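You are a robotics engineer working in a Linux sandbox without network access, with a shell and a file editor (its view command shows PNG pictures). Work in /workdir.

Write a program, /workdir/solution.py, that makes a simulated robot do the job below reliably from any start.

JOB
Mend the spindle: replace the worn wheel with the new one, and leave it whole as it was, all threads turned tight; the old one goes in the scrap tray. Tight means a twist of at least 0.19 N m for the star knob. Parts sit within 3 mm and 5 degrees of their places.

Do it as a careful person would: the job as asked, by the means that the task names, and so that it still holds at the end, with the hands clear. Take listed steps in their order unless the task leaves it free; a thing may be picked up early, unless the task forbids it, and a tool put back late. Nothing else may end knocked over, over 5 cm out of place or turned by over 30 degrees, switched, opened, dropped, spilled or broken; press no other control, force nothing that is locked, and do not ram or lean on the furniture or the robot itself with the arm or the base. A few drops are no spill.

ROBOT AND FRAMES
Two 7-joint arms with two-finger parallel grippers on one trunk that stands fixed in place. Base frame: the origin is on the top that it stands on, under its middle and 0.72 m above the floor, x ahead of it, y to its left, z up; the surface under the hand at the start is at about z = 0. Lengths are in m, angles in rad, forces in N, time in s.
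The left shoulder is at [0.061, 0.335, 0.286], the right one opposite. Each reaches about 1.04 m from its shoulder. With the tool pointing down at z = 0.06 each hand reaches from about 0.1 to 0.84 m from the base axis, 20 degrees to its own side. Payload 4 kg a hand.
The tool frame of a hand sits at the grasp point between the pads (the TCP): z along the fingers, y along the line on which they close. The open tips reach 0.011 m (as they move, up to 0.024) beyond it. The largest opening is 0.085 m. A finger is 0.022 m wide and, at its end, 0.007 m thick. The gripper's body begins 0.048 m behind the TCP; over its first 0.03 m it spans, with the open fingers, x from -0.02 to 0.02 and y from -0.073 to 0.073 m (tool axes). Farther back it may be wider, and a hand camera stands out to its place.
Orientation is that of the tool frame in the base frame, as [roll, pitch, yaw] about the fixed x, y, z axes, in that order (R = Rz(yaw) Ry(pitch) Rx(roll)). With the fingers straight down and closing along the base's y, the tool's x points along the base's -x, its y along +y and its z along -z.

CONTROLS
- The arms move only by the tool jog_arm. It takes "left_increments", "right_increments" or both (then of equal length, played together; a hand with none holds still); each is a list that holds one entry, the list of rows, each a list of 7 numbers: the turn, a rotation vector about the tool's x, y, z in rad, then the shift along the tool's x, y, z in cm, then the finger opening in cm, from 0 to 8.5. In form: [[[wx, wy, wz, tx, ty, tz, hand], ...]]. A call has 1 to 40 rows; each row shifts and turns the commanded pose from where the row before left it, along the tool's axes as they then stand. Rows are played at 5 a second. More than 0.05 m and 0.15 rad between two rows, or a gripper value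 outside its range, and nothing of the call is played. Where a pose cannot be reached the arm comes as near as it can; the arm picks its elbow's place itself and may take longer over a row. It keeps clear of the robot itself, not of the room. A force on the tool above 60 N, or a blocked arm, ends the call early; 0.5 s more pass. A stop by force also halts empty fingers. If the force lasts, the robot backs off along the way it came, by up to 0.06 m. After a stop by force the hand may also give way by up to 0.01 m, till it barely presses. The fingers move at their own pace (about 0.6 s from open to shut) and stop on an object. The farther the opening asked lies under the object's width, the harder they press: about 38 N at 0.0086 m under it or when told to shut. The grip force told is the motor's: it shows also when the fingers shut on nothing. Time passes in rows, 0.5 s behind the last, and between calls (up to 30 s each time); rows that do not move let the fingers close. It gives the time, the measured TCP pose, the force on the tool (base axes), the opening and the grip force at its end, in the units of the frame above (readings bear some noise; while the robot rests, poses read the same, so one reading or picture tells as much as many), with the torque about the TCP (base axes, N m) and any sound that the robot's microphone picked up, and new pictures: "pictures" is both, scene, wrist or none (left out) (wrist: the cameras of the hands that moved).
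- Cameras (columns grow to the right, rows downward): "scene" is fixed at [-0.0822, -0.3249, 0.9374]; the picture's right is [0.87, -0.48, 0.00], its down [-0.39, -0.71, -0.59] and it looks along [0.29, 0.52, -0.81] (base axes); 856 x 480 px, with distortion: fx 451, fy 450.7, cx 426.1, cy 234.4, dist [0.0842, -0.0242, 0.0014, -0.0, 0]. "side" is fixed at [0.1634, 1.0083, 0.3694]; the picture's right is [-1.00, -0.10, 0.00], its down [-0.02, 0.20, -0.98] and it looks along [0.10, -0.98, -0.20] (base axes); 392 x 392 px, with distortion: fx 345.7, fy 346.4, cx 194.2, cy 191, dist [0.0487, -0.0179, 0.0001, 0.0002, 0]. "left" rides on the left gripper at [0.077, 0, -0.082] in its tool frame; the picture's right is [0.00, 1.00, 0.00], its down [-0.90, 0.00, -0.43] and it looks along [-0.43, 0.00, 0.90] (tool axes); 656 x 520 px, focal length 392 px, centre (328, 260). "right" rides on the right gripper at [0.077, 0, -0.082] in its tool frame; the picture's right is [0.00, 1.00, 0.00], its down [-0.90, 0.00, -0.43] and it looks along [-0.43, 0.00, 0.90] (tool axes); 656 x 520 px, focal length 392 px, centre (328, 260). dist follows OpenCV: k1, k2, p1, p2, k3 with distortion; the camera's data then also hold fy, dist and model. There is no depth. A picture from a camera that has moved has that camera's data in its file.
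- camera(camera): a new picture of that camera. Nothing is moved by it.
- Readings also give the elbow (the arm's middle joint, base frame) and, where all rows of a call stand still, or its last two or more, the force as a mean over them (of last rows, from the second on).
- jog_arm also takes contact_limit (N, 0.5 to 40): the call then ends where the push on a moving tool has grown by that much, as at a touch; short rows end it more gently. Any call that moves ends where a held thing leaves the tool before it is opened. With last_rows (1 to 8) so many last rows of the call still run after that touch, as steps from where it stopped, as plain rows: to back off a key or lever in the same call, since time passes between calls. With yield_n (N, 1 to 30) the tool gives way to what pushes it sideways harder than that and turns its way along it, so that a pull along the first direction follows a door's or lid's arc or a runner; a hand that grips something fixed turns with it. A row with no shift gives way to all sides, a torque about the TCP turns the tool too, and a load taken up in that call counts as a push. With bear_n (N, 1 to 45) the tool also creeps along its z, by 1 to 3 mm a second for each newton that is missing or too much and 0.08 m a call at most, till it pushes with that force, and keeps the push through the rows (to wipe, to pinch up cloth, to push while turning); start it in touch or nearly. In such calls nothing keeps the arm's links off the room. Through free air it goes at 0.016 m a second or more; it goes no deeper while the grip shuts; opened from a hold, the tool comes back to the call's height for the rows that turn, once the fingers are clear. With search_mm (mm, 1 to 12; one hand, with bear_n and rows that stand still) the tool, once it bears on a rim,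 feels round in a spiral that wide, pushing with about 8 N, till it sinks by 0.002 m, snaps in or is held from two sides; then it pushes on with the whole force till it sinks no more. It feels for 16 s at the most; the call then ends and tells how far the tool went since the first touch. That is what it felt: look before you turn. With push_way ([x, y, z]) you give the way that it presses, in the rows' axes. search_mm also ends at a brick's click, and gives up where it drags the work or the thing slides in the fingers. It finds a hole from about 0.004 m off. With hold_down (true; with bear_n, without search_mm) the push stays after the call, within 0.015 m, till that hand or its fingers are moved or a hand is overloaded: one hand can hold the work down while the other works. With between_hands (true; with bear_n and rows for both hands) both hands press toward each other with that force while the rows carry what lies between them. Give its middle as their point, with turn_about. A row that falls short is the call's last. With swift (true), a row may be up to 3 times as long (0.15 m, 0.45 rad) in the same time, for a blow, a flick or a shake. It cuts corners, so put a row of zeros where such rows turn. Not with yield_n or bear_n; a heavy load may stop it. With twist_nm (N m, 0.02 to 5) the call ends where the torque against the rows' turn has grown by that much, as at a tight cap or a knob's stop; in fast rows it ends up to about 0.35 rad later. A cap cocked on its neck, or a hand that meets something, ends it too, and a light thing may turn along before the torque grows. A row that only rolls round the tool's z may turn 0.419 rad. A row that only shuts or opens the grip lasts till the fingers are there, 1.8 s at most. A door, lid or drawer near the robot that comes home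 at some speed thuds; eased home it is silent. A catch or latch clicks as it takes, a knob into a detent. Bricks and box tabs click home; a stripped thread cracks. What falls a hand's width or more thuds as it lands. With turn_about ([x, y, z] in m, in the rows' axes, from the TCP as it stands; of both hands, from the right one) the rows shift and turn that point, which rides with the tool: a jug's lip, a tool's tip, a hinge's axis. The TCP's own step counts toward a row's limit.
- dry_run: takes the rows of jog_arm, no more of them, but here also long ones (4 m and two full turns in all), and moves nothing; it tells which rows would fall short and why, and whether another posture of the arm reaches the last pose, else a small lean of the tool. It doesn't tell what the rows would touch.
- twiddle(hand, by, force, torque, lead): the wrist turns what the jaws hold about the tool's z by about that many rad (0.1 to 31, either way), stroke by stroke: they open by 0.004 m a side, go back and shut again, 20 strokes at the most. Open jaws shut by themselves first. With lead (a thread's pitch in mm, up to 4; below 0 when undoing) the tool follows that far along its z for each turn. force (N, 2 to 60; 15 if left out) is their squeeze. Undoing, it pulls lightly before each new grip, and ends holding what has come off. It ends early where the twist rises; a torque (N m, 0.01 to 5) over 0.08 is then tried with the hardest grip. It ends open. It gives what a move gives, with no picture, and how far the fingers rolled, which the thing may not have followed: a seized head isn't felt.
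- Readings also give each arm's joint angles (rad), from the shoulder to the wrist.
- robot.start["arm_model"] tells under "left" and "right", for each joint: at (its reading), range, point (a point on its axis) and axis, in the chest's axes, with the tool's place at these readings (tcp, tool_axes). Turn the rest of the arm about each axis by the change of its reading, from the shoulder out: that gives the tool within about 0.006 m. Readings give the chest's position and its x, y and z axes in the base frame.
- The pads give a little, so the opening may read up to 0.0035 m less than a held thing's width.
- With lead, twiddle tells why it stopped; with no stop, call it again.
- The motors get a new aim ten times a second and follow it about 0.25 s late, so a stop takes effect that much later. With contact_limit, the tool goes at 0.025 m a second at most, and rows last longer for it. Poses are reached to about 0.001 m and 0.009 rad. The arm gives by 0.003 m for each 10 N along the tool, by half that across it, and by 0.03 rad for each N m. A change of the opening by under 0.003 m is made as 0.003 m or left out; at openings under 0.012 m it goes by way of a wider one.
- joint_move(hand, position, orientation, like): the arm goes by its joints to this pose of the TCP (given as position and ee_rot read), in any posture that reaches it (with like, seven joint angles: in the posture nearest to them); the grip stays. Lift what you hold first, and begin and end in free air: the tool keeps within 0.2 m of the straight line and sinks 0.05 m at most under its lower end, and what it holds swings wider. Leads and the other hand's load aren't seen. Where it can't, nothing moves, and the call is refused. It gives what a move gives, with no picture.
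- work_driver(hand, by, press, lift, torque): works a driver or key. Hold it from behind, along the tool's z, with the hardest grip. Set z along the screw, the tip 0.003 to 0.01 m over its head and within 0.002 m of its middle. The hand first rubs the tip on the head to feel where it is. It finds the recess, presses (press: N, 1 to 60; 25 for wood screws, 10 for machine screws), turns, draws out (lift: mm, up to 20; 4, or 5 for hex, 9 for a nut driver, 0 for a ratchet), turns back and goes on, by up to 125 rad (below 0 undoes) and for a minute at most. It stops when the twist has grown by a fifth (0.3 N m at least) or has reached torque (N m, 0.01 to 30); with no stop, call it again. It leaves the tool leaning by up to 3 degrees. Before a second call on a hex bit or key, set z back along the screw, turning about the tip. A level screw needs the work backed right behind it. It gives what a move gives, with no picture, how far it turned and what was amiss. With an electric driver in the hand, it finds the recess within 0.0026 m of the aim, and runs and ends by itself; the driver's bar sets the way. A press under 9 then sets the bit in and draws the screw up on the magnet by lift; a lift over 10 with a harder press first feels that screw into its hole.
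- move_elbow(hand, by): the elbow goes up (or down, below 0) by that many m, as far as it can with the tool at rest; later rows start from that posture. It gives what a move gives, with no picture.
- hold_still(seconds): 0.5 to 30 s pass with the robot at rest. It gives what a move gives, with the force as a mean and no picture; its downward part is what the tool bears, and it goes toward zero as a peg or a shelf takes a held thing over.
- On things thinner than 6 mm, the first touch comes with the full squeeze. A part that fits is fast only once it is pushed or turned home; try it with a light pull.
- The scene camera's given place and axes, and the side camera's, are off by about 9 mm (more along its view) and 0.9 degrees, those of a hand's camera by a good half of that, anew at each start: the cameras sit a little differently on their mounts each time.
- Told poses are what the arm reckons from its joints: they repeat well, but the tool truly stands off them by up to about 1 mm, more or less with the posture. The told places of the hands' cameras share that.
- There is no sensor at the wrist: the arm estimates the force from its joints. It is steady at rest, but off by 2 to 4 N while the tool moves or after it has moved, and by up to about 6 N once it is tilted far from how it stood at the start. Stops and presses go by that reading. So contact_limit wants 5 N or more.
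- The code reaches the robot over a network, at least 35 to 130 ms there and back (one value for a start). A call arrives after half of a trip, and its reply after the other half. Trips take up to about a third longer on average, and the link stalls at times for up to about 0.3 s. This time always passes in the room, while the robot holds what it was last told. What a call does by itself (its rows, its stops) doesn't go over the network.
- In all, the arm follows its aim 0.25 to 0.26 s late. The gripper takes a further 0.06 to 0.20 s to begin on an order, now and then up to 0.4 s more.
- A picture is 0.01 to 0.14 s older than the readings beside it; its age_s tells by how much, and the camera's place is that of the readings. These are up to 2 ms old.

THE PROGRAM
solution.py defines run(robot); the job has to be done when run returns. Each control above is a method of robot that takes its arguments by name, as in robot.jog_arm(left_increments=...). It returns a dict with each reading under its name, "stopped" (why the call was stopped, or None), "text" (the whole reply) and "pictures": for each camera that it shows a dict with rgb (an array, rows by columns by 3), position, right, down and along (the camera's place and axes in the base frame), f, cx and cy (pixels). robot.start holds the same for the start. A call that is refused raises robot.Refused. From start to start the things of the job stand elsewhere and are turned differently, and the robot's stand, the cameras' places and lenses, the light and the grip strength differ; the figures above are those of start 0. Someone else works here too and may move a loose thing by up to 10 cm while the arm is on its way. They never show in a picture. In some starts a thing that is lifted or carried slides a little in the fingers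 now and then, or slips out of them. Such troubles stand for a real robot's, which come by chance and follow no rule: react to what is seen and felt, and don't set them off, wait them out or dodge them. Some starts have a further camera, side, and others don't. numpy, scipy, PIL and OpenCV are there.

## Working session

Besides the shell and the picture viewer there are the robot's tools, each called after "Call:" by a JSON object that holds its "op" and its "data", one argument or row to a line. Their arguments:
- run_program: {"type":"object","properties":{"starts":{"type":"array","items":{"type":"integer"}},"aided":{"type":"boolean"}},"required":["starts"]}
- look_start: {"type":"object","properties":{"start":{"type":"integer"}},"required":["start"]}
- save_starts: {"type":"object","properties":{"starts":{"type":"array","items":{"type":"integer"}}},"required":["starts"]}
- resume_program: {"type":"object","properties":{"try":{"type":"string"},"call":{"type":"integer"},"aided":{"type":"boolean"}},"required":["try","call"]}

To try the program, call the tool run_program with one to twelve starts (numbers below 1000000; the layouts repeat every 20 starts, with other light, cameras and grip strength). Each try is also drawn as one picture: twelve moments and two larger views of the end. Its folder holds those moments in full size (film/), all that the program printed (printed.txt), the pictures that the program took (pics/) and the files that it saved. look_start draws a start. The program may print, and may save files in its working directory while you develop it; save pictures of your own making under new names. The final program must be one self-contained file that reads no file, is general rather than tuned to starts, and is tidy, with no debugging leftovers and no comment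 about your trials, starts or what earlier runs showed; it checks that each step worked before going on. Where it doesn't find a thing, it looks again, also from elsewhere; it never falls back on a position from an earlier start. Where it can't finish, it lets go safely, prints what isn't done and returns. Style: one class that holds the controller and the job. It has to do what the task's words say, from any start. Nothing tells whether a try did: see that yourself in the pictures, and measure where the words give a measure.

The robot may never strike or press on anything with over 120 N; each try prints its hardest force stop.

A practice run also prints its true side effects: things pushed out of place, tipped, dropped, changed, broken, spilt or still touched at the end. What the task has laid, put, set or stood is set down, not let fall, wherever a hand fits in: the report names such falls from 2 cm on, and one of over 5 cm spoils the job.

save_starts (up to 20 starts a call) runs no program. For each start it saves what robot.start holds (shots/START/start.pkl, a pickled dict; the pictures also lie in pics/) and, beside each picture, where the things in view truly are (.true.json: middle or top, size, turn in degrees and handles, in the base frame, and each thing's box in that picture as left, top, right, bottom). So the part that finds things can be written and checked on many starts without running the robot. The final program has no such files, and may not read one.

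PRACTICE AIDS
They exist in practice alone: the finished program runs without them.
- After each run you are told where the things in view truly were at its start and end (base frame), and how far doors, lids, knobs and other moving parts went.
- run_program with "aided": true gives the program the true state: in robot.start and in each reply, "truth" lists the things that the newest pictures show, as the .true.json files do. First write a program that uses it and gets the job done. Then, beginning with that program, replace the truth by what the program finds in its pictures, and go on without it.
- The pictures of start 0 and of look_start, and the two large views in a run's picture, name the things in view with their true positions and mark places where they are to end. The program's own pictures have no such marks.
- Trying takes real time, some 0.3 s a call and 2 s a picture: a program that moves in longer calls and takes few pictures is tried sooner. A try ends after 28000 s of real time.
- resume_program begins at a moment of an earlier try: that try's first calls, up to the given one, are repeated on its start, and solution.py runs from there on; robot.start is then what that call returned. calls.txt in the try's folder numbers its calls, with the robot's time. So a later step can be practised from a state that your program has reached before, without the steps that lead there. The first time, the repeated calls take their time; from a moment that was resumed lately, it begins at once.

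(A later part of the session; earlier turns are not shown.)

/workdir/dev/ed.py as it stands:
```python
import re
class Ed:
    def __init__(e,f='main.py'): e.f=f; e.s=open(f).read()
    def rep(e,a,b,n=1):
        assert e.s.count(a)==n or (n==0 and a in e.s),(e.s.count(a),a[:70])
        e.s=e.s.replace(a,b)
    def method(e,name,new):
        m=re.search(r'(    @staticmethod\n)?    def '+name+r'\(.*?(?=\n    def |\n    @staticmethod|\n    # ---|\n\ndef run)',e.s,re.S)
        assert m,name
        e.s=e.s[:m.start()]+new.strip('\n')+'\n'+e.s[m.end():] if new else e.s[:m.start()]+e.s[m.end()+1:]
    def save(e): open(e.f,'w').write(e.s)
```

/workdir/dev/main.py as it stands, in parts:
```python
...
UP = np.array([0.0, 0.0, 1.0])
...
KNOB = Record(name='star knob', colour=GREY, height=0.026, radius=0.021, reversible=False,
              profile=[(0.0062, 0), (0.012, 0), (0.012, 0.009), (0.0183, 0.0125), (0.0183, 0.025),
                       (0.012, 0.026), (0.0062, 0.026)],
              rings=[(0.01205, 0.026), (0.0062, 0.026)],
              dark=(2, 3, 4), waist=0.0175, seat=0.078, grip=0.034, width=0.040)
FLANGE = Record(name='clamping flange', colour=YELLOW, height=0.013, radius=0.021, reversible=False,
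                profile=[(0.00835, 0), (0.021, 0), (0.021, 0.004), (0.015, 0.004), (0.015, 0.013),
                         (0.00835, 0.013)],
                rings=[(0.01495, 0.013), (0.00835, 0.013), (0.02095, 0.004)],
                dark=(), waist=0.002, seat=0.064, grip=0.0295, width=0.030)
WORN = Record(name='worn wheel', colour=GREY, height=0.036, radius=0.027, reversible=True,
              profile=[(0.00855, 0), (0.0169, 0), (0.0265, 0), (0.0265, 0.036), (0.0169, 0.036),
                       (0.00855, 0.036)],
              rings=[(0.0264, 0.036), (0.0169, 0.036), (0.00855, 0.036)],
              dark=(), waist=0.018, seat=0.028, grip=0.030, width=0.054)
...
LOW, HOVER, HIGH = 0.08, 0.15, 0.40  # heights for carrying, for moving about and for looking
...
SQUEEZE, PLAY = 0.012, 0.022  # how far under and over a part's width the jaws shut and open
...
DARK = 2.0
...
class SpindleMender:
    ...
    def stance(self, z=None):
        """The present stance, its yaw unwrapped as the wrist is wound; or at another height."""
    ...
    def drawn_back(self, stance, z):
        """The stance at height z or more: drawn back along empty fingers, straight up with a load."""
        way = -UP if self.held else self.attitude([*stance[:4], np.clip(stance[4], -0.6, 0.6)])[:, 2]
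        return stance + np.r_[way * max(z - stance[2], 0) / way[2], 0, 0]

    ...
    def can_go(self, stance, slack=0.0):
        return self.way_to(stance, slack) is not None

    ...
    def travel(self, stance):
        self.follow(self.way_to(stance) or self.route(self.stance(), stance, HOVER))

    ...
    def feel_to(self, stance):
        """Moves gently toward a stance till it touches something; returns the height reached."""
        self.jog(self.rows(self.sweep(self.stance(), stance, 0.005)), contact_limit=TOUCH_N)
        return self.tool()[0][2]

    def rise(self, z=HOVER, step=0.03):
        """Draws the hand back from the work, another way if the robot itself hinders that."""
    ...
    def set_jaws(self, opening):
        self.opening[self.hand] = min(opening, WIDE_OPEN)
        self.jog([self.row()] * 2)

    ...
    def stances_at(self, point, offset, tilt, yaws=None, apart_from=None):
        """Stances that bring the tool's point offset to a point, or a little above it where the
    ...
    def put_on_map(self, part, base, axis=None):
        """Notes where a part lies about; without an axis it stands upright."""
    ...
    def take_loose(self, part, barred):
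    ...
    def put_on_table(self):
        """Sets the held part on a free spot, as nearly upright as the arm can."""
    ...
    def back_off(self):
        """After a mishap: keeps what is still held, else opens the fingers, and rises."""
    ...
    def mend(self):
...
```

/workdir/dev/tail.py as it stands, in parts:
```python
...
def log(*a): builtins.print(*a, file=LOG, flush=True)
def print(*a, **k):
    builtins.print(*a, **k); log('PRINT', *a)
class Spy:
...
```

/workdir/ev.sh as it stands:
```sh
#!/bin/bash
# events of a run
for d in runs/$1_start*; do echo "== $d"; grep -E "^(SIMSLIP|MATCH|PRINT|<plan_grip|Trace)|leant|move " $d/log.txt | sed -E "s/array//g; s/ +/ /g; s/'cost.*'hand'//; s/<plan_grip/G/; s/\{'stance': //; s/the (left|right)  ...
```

```bash
cd /workdir/dev; cat > e8.py <<'E'
from ed import Ed
e=Ed()
e.rep("-DARK * np.log","-2 * np.log"); e.rep("DARK = 2.0\n","")
e.rep("dark=(2, 3, 4), waist=0.0175,","dark=(2, 3, 4), credible=0.32, waist=0.0175,")
e.rep("dark=(), waist=0.002,","dark=(), credible=0.27, waist=0.002,")
e.rep("dark=(), waist=0.018,","dark=(), credible=0.2, waist=0.018,")
e.rep("if score < 0.24:","if score < part.credible:")
e.save()
E
python3 e8.py; cat > d5.py <<'E'

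class Placer(SpindleMender):
    def carry(self, part, goal):
        rng = np.random.default_rng(int(abs(self.robot.start['pictures']['scene']['position'][0]) * 1e5))
        if part is WORN: raise LookupError('end')
        super().carry(part, 'table')
        for t1, t2, where in ([(0, 0, 'p'), (-0.85, 1.15, 'p'), (-0.6, 1.0, 'p')] if part is KNOB else [(0, 0, 't'), (-0.85, 1.15, 't')]):
            try:
                self.force = t1
                try: self.take_loose(part, set())
                finally: self.force = None
                h = self.held
                for _ in range(40):
                    xy = self.spindle + (np.array([rng.choice([-1, 1]) * rng.uniform(0.048, 0.058), rng.uniform(-0.022, 0.022)])) @ self.plate.axes
                    if where == 't': xy = self.tray.centre + rng.uniform(-0.025, 0.025, 2)
                    for up in (0.028, 0.04, 0.052):
                        opts = self.stances_at(np.r_[xy, up], h.offset + h.axis * part.height / 2, t2)
                        if opts: break
                    st = next((o.stance for o in opts[:4] if o.cost < 4 and self.can_go(o.stance)), None)
                    if st is not None: break
                else: print('no drop'); self.put_on_table(); st = None
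                if st is not None:
                    self.travel(self.drawn_back(st, LOW)); self.feel_to(st - [0, 0, 0.04, 0, 0]); self.held = None; self.set_jaws(h.width + 0.025); self.rise()
                    log('SIMSLIP', part.name, t1, t2, where)
                    if where == 'p': self.put_on_map(part, np.r_[xy, 0])
                    else: self.loose.pop(part.name, None)
                    self.place[part.name] = None
                super().carry(part, 'table')
            except RuntimeError as e:
                print('ERR', str(e)[:90]); self.back_off(); self.place[part.name] = None if not self.held else 'hand'; super().carry(part, 'table')
            for _ in range(3):
                if self.loose[part.name].tumbled: super().carry(part, 'table')
    force = None
    def grips(self, part):
        if self.force is None: yield from super().grips(part); return
        pose = self.loose[part.name]; self.opening[self.hand] = part.width + PLAY
        for g in self.stances_at(pose.base + (part.grip - 0.016) * UP * (0.75 if part is FLANGE else 1), np.array([0, 0, 0.016 if not self.force else 0.01]), self.force, None, part.name):
            g.hand, g.width, g.swing = self.hand, part.width, self.force
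            if part is FLANGE and self.force: g.stance[2] += 0.002
            yield g
def run(robot):
    spy = Spy(robot); m = Placer(spy); spy.m = m
    try: m.mend()
    except Exception:
        log(traceback.format_exc()); builtins.print('CRASH', traceback.format_exc()[-400:])
E
cat main.py tail.py d5.py > ../solution.py; cd ..; python3 -c "import solution" && rm log.txt
```

```text
(no output)
```

Call:
{"op": "run_program", "data": {
  "starts": [54,55,57],
  "aided": true
}}

```text
start 54: the program ran to its end; ended at 931 s after 583 calls; force stops 0; side effects: ws knob on the floor; picture: runs/026_start54/film.png
truly, at the start (base frame, m): spacer ring middle [0.193, 0.02, 0.024], turned -90.0 degrees; new wheel middle [0.28, 0.185, 0.018], turned -25.0 degrees; clamping flange middle [0.193, 0.02, 0.071], turned -90.0 degrees; star knob middle [0.193, 0.02, 0.091], turned -90.0 degrees; worn wheel middle [0.193, 0.02, 0.046], turned -90.0 degrees; scrap tray top [0.218, -0.2, 0.004], turned -90.0 degrees; leaflet middle [0.522, 0.029, 0.133], turned -84.0 degrees; scrap tray middle [0.218, -0.2, 0.013], turned -90.0 degrees
truly, at the end (base frame, m): spacer ring middle [0.193, 0.019, 0.024], turned -99.0 degrees; new wheel middle [0.28, 0.185, 0.018], turned -25.0 degrees; clamping flange middle [0.193, 0.02, 0.071], turned -108.0 degrees; star knob middle [-1.282, -0.704, -0.699], turned 54.0 degrees; worn wheel middle [0.193, 0.02, 0.046], turned -108.0 degrees; scrap tray top [0.218, -0.2, 0.004], turned -90.0 degrees
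no drop
Stopped: the star knob is nowhere to be seen. Not done: star knob to the table, clamping flange to the table, worn wheel to the tray, new wheel to the spindle, clamping flange to the spindle, star knob to the spindle

start 55: the program ran to its end; ended at 1479 s after 1067 calls; force stops 2, the hardest at 77 N; side effects: none; picture: runs/026_start55/film.png
truly, at the start (base frame, m): spacer ring middle [0.243, -0.03, 0.024], turned -90.0 degrees; new wheel middle [0.353, 0.129, 0.018], turned 97.0 degrees; clamping flange middle [0.243, -0.03, 0.071], turned -90.0 degrees; star knob middle [0.243, -0.03, 0.091], turned -90.0 degrees; worn wheel middle [0.243, -0.03, 0.046], turned -90.0 degrees; scrap tray top [0.268, -0.25, 0.004], turned -90.0 degrees; leaflet middle [0.536, 0.082, 0.133], turned -81.0 degrees; scrap tray middle [0.268, -0.25, 0.013], turned -90.0 degrees
truly, at the end (base frame, m): spacer ring middle [0.243, -0.03, 0.024], turned -80.0 degrees; new wheel middle [0.353, 0.129, 0.018], turned 97.0 degrees; clamping flange middle [0.094, -0.142, 0.007], turned -105.0 degrees; star knob middle [0.352, -0.033, 0.013], turned 72.0 degrees; worn wheel middle [0.243, -0.031, 0.046], turned -69.0 degrees; scrap tray top [0.291, -0.249, 0.004], turned -88.0 degrees
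no drop
clamping flange: the fingers met something beside the clamping flange
clamping flange: the fingers met something beside the clamping flange
clamping flange: the left hand stopped on its way: stopped in row 2 (left hand): the force on the tool passed its limit at 63 N (the readings are from after the stop); the commanded pose is now the measured one
clamping flange: the left hand stopped on its way: stopped in row 3 (left hand): the force on the tool passed its limit at 77 N (the readings are from after the stop); the commanded pose is now the measured one
clamping flange: the fingers missed the clamping flange
Stopped: end. Not done: worn wheel to the tray, new wheel to the spindle, clamping flange to the spindle, star knob to the spindle

start 57: the program ran to its end; ended at 1207 s after 811 calls; force stops 0; side effects: none; picture: runs/026_start57/film.png
truly, at the start (base frame, m): spacer ring middle [0.243, 0.02, 0.024], turned -90.0 degrees; new wheel middle [0.217, 0.158, 0.018], turned -37.0 degrees; clamping flange middle [0.243, 0.02, 0.071], turned -90.0 degrees; star knob middle [0.243, 0.02, 0.091], turned -90.0 degrees; worn wheel middle [0.243, 0.02, 0.046], turned -90.0 degrees; scrap tray top [0.268, -0.2, 0.004], turned -90.0 degrees; leaflet middle [0.509, -0.059, 0.133], turned -107.0 degrees; scrap tray middle [0.268, -0.2, 0.013], turned -90.0 degrees
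truly, at the end (base frame, m): spacer ring middle [0.243, 0.02, 0.024], turned -93.0 degrees; new wheel middle [0.214, 0.164, 0.018], turned -31.0 degrees; clamping flange middle [0.422, 0.139, 0.007], turned -117.0 degrees; star knob middle [0.358, 0.003, 0.013], turned 3.0 degrees; worn wheel middle [0.243, 0.02, 0.046], turned -112.0 degrees; scrap tray top [0.268, -0.2, 0.004], turned -90.0 degrees
no drop
star knob: the right hand stopped on its way: stopped in row 4 (right hand): the held thing left the tool; the commanded pose is now the measured one
ERR the left hand stopped on its way: stopped in row 4 (left hand): the held thing left the to
ERR the clamping flange is not where it was
Stopped: end. Not done: worn wheel to the tray, new wheel to the spindle, clamping flange to the spindle, star knob to the spindle
```

```bash
cd /workdir; ./ev.sh 026 105 | grep -v "score 0.[01]\|score -0" | sed -E "s/: '//; s/'width'//; s/'swing'//" | head -90; for k in 54 55 57; do grep -o "er=0.0[0-9]" runs/026_start$k/log.txt | sort | head -1; done
```

```text
== runs/026_start54
G star knob = '[ 0.3027 0.0201 0.034 -0.9074 0. ]', left', : '0.04', : '0'}
SIMSLIP star knob 0 0 p
MATCH star knob 3 score 0.47 tilt 2 true (0, ([0.174, 0.07 , 0.023]), ([ 1., 0., -1.]))
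G star knob = '[ 0.1747 0.0713 0.0445 -1.1504 0. ]', left', : '0.04', : '0.0'}
G star knob = '[ 0.3058 0.0134 0.0259 -1.1284 -0.85 ]', right', : '0.04', : '-0.85'}
PRINT no drop
G star knob = '[ 0.3031 0.0211 0.034 -0.9052 0. ]', left', : '0.04', : '0.0'}
G star knob = '[ 0.3065 0.0147 0.0271 -0.9083 -0.6 ]', left', : '0.04', : '-0.6'}
 #337 t=558 move l p=[0.2023 0.0703 0.1309] w=0.0396 F=[0.1, 1.9, -1.4] Tz=-0.02 q=[-0.1 0.7 -0.7 2.2 -0.
SIMSLIP star knob -0.6 1.0 p
PRINT Stopped: the star knob is nowhere to be seen. Not done: star knob to the table, clamping flange to 
== runs/026_start55
G star knob = '[ 0.3521 -0.0297 0.034 -0.8999 0. ]', left', : '0.04', : '0'}
SIMSLIP star knob 0 0 p
MATCH star knob 3 score 0.52 tilt 0 true (0, ([0.247, 0.019, 0.023]), ([0., 0., 0.]))
G star knob = '[ 0.2476 0.0195 0.0445 -1.6408 0. ]', left', : '0.04', : '0.0'}
G star knob = '[ 0.3507 -0.0377 0.0259 -1.8003 -0.85 ]', left', : '0.04', : '-0.85'}
PRINT no drop
G star knob = '[ 0.3532 -0.0294 0.034 -0.8977 0. ]', left', : '0.04', : '0.0'}
G star knob = '[ 0.3566 -0.0353 0.0271 -1.0036 -0.6 ]', right', : '0.04', : '-0.6'}
 #388 t=591 move r p=[ 0.2705 -0.0843 0.1274] w=0.0403 F=[-2.2, 2.0, 0.7] Tz=0.1 q=[-0.5 0.7 -1. 2.4 -0.5
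SIMSLIP star knob -0.6 1.0 p
MATCH star knob 3 score 0.45 tilt 88 true (90, ([ 0.257, -0.073, 0.031]), ([-1., 0., -1.]))
G star knob = '[ 0.2602 -0.0765 0.0371 -0.7521 -0.3 ]', left', : '0.042', : '1.15'}
MATCH star knob 3 score 0.79 tilt 3 true (0, ([ 0.352, -0.032, 0.013]), ([0., 0., 1.]))
G clamping flange = '[ 0.2424 0.1007 0.0261 -0.9166 0. ]', left', : '0.03', : '0'}
SIMSLIP clamping flange 0 0 t
MATCH clamping flange 3 score 0.27 tilt 1 true (0, ([ 0.29 , -0.239, 0.011]), ([ 0., -0., 0.]))
G clamping flange = '[ 0.2907 -0.2389 0.0335 0.0072 0. ]', left', : '0.03', : '0.0'}
G clamping flange = '[ 0.237 0.0954 0.0279 -2.4166 -0.85 ]', left', : '0.03', : '-0.85'}
SIMSLIP clamping flange -0.85 1.15 t
MATCH clamping flange 3 score 0.26 tilt 113 true (180, ([ 0.288, -0.252, 0.011]), ([-40., 57., 20.]))
MATCH clamping flange 3 score 0.21 tilt 115 true (180, ([ 0.288, -0.252, 0.011]), ([-17., 57., 21.]))
MATCH clamping flange 3 score 0.33 tilt 175 true (180, ([ 0.288, -0.252, 0.011]), ([-0., -0., 1.]))
G clamping flange = '[ 0.2891 -0.2483 0.0265 -2.0138 1.15 ]', left', : '0.042', : '-0.85
PRINT clamping flange: the fingers met something beside the clamping flange
MATCH clamping flange 3 score 0.32 tilt 176 true (180, ([ 0.298, -0.252, 0.011]), ([ 1., -1., 0.]))
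G clamping flange = '[ 0.2991 -0.2491 0.0265 -1.7614 1.15 ]', left', : '0.042', : '-0.85
PRINT clamping flange: the fingers met something beside the clamping flange
MATCH clamping flange 3 score 0.30 tilt 175 true (180, ([ 0.305, -0.251, 0.011]), ([ 0., -1., 1.]))
G clamping flange = '[ 0.3059 -0.2519 0.0306 -0.1546 -0.3 ]', left', : '0.042', : '1.15'
 #855 t=1205 move l p=[ 0.3914 -0.0932 0.0252] w=0.0422 F=[-2.4, 4.1, 6.2] Tz=0.18 q=[-0.3 2. -1.3 2.3 3.
 #859 t=1208 move l p=[ 0.3915 -0.0931 0.0252] w=0.0635 F=[-1.9, 3.2, -0.5] Tz=0.2 q=[-0.3 2. -1.3 2.3 3.
MATCH clamping flange 3 score 0.80 tilt 180 true (180, ([ 0.412, -0.136, 0.007]), ([ 0., -0., -1.]))
G clamping flange = '[ 0.4109 -0.1382 0.0271 -2.1991 -0.6 ]', left', : '0.042', : '1.15'
PRINT clamping flange: : stopped in row 2 (left hand): the force on the tool passed its limit at 63 N (th
MATCH clamping flange 3 score 0.88 tilt 180 true (180, ([ 0.113, -0.137, 0.007]), ([ 0., -0., 1.]))
G clamping flange = '[ 0.1152 -0.1381 0.0271 -0.3142 -0.6 ]', left', : '0.042', : '1.15'
 #984 t=1359 jog_ l p=[ 0.1567 -0.1257 0.1132] w=0.0414 F=[-3.1, 2.4, -3.2] Tz=0.49 q=[ 0.2 1.7 -1.6 1.6 
 #985 t=1360 jog_ l p=[ 0.1592 -0.1253 0.1001] w=0.0414 F=[-1.5, 1.5, -1.4] Tz=0.5 q=[ 0.2 1.8 -1.6 1.5 0
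 #986 t=1361 jog_ l p=[ 0.1588 -0.1247 0.0798] w=0.0414 F=[-2.8, 2.7, -1.1] Tz=0.59 q=[ 0.2 1.8 -1.6 1.5 
 #987 t=1364 jog_ l p=[ 0.1587 -0.1258 0.023 ] w=0.0414 F=[-1.9, 2.5, -2.5] Tz=0.44 q=[ 0.2 1.9 -1.5 1.4 
 #990 t=1367 jog_ l p=[ 0.1578 -0.1304 0.0433] w=0.0604 F=[-2.6, 3.0, -2.2] Tz=0.42 q=[ 0.2 1.9 -1.5 1.4 
PRINT clamping flange: : stopped in row 3 (left hand): the force on the tool passed its limit at 77 N (th
MATCH clamping flange 3 score 0.31 tilt 28 true (180, ([ 0.094, -0.142, 0.007]), ([ 4., -1., 8.]))
G clamping flange = '[ 0.1014 -0.1435 0.0372 -0.2011 0. ]', left', : '0.03', : '0.488078
PRINT clamping flange: the fingers missed the clamping flange
MATCH clamping flange 3 score 0.79 tilt 175 true (180, ([ 0.094, -0.142, 0.007]), ([ 1., -0., 1.]))
PRINT Stopped: end. Not done: worn wheel to the tray, new wheel to the spindle, clamping flange to the sp
== runs/026_start57
G star knob = '[ 0.3556 -0.0021 0.034 -0.8456 0. ]', left', : '0.04', : '0'}
SIMSLIP star knob 0 0 p
MATCH star knob 3 score 0.51 tilt 2 true (0, ([0.228, 0.071, 0.023]), ([-0., 1., 1.]))
G star knob = '[0.227 0.0719 0.0445 1.4765 0. ]', right', : '0.04', : '0.0'}
G star knob = '[ 0.3591 0.0059 0.0259 1.2576 -0.85 ]', left', : '0.04', : '-0.85'}
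 #347 t=612 move l p=[0.2559 0.0634 0.1301] w=0.0398 F=[3.0, -0.2, 0.8] Tz=-0.32 q=[-0.1 0.5 -0.4 2.4 -1.
SIMSLIP star knob -0.85 1.15 p
MATCH star knob 3 score 0.53 tilt 89 true (90, ([0.209, 0.073, 0.03 ]), ([-1., 1., 0.]))
G star knob = '[0.2124 0.0755 0.0345 1.9008 0. ]', right', : '0.026', : '0.0'}
MATCH star knob 3 score 0.61 tilt 88 true (90, ([ 0.358, -0.007, 0.02 ]), ([1., 0., 1.]))
G star knob = '[ 0.3621 -0.0095 0.0252 -0.701 0. ]', right', : '0.042', : '1.15'}
MATCH star knob 3 score 0.68 tilt 3 true (0, ([0.353, 0.007, 0.013]), ([0., 1., 1.]))
G star knob = '[ 0.3552 0.0127 0.0271 1.1593 -0.6 ]', right', : '0.04', : '-0.6'}
PRINT no drop
G star knob = '[ 0.3553 -0.002 0.034 0.8412 0. ]', right', : '0.04', : '0.0'}
PRINT star knob: : stopped in row 4 (right hand): the held thing left the tool; the commanded pose is now
MATCH star knob 3 score 0.70 tilt 0 true (0, ([0.358, 0.003, 0.013]), ([1., 0., 2.]))
G clamping flange = '[ 0.3562 0.0945 0.0261 -0.6767 0. ]', left', : '0.03', : '0'}
PRINT ERR : stopped in row 4 (left hand): the held thing left the to
MATCH clamping flange 3 score 0.55 tilt 0 true (0, ([0.357, 0.101, 0.007]), ([0., 1., 0.]))
G clamping flange = '[ 0.357 0.0945 0.0326 -1.5599 -0.85 ]', left', : '0.03', : '-0.85'}
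PRINT ERR the clamping flange is not where it was
MATCH clamping flange 3 score 0.54 tilt 0 true (0, ([0.422, 0.139, 0.007]), ([-1., -0., 1.]))
PRINT Stopped: end. Not done: worn wheel to the tray, new wheel to the spindle, clamping flange to the sp
er=0.09
```

```bash
cd /workdir; grep -n -B9 -A1 "passed its limit at 63" runs/026_start55/log.txt | head -12 | cut -c1-260;  grep -n -B9 -A1 "passed its limit at 77" runs/026_start55/log.txt | head -12 | cut -c1-260; ls runs/026_start55/film; tail -3 runs/026_start55/calls.txt | cut -c1-200
```

```text
3011-  #914 t=1276 jog_ l p=[ 0.3275 -0.1483  0.0809] w=0.0422 F=[-0.3, 1.7, -1.4] Tz=-0.01 q=[ 0.8  0.9 -0.6  1.4  0.6  1.1  0.9] er=0.46 inhand=[ 9.7 -0.  18.4] tilt=149 
3012-  #915 t=1278 jog_ l p=[ 0.2476 -0.1455  0.0814] w=0.0422 F=[-0.7, 0.4, -1.3] Tz=0.05 q=[ 0.4  1.1 -1.   1.6  0.4  0.9  1.3] er=0.36 inhand=[ 9.4 -0.4 18.1] tilt=117 
3013-  #916 t=1279 jog_ l p=[ 0.2032 -0.1382  0.0837] w=0.0422 F=[-1.0, 1.7, -1.6] Tz=0.25 q=[ 0.3  1.3 -1.1  1.5  0.3  1.   1.6] er=0.31 inhand=[10.1 -0.7 17.7] tilt=99 
3014-  #917 t=1280 jog_ l p=[ 0.1607 -0.1259  0.121 ] w=0.0422 F=[-3.0, 2.1, -4.1] Tz=0.3 q=[ 0.2  1.5 -1.3  1.5  0.2  1.2  1.7] er=0.29 inhand=[10.1 -0.4 17.8] tilt=80 
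3015-  #918 t=1281 jog_ l p=[ 0.1608 -0.1263  0.0799] w=0.0422 F=[-2.2, 2.4, -1.7] Tz=0.44 q=[ 0.2  1.5 -1.2  1.5  0.2  1.1  1.8] er=0.29 inhand=[10.2  0.1 17.8] tilt=80 
3016->set_down [ 0.1607 -0.1256  0.0274 -2.9064  1.15  ]
3017-  #919 t=1284 jog_ l p=[ 0.1605 -0.1254  0.0225] w=0.0422 F=[-1.7, 2.0, -2.5] Tz=0.36 q=[ 0.3  1.6 -1.2  1.4  0.3  1.1  1.8] er=0.29 inhand=[ 9.9 -0.8 17.8] tilt=81 ["stopped in row 13 (left hand): the force on the tool changed by as much as was asked; th
3018-   !!MOVED clamping flange (array([ 0.141, -0.131,  0.024]), 81, 119.0) -> (array([ 0.113, -0.137,  0.007]), 180, 45.0)
3019-  #920 t=1286 jog_ l p=[ 0.1567 -0.1279  0.0228] w=0.0627 F=[-8.2, -4.5, -2.5] Tz=0.55 q=[ 0.3  1.6 -1.2  1.4  0.3  1.1  1.8] er=0.29 
3020:  #922 t=1287 jog_ l p=[ 0.1591 -0.1316  0.0445] w=0.0604 F=[-2.8, 2.2, -2.4] Tz=0.38 q=[ 0.2  1.6 -1.2  1.4  0.3  1.1  1.8] er=0.29 ['stops so far: 1, the hardest at 63 N', 'stopped in row 2 (left hand): the force on the tool passed its limit at 63 N (th
3021:PRINT clamping flange: the left hand stopped on its way: stopped in row 2 (left hand): the force on the tool passed its limit at 63 N (the readings are from after the stop); the commanded pose is now the measured one
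3022->back_off
3248-  #984 t=1359 jog_ l p=[ 0.1567 -0.1257  0.1132] w=0.0414 F=[-3.1, 2.4, -3.2] Tz=0.49 q=[ 0.2  1.7 -1.6  1.6  0.7  1.1  1.3] er=0.28 inhand=[ 9.6 -0.6 18.7] tilt=83 ['the left upper arm leant on something, up to 4 N', 'stops so far: 1, the hardest at 63 N
3249-   !!MOVED leaflet (array([0.537, 0.082, 0.133]), 0, -81.0) -> (array([0.542, 0.083, 0.133]), 0, -82.0)
3250-  #985 t=1360 jog_ l p=[ 0.1592 -0.1253  0.1001] w=0.0414 F=[-1.5, 1.5, -1.4] Tz=0.5 q=[ 0.2  1.8 -1.6  1.5  0.6  1.3  1.4] er=0.29 inhand=[ 9.7  0.4 19.4] tilt=80 ['the left upper arm leant on something, up to 6 N', 'stops so far: 1, the hardest at 63 N'
3251-  #986 t=1361 jog_ l p=[ 0.1588 -0.1247  0.0798] w=0.0414 F=[-2.8, 2.7, -1.1] Tz=0.59 q=[ 0.2  1.8 -1.6  1.5  0.7  1.3  1.4] er=0.29 inhand=[ 9.9 -0.2 19.1] tilt=80 ['the left upper arm leant on something, up to 4 N', 'stops so far: 1, the hardest at 63 N
3252->set_down [ 0.1597 -0.1256  0.0274 -2.9064  1.15  ]
3253-   !!MOVED leaflet (array([0.544, 0.084, 0.133]), 0, -83.0) -> (array([0.55 , 0.085, 0.133]), 0, -84.0)
3254-  #987 t=1364 jog_ l p=[ 0.1587 -0.1258  0.023 ] w=0.0414 F=[-1.9, 2.5, -2.5] Tz=0.44 q=[ 0.2  1.9 -1.5  1.4  0.7  1.2  1.5] er=0.30 inhand=[ 9.9 -0.1 19. ] tilt=80 ['the left upper arm leant on something, up to 6 N', 'stops so far: 1, the hardest at 63 N
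3255-   !!MOVED clamping flange (array([ 0.138, -0.131,  0.024]), 80, -71.0) -> (array([ 0.094, -0.142,  0.007]), 180, -105.0)
3256-  #988 t=1366 jog_ l p=[ 0.1563 -0.1279  0.0231] w=0.0638 F=[-7.2, -0.9, -0.5] Tz=0.82 q=[ 0.2  1.9 -1.5  1.4  0.7  1.2  1.5] er=0.30 ['stops so far: 1, the hardest at 63 N']
3257:  #990 t=1367 jog_ l p=[ 0.1578 -0.1304  0.0433] w=0.0604 F=[-2.6, 3.0, -2.2] Tz=0.42 q=[ 0.2  1.9 -1.5  1.4  0.7  1.2  1.5] er=0.30 ['the left upper arm leant on something, up to 7 N', 'stops so far: 2, the hardest at 77 N', 'stopped in row 3 (left hand)
3258:PRINT clamping flange: the left hand stopped on its way: stopped in row 3 (left hand): the force on the tool passed its limit at 77 N (the readings are from after the stop); the commanded pose is now the measured one
3259->back_off
00_0s.png
01_31s.png
02_67s.png
03_92s.png
04_220s.png
05_351s.png
06_485s.png
07_600s.png
08_841s.png
09_1052s.png
10_1364s.png
11_1479s.png
1065 1476.2 s jog_arm
1066 1477.8 s jog_arm
1067 1479.3 s jog_arm
```

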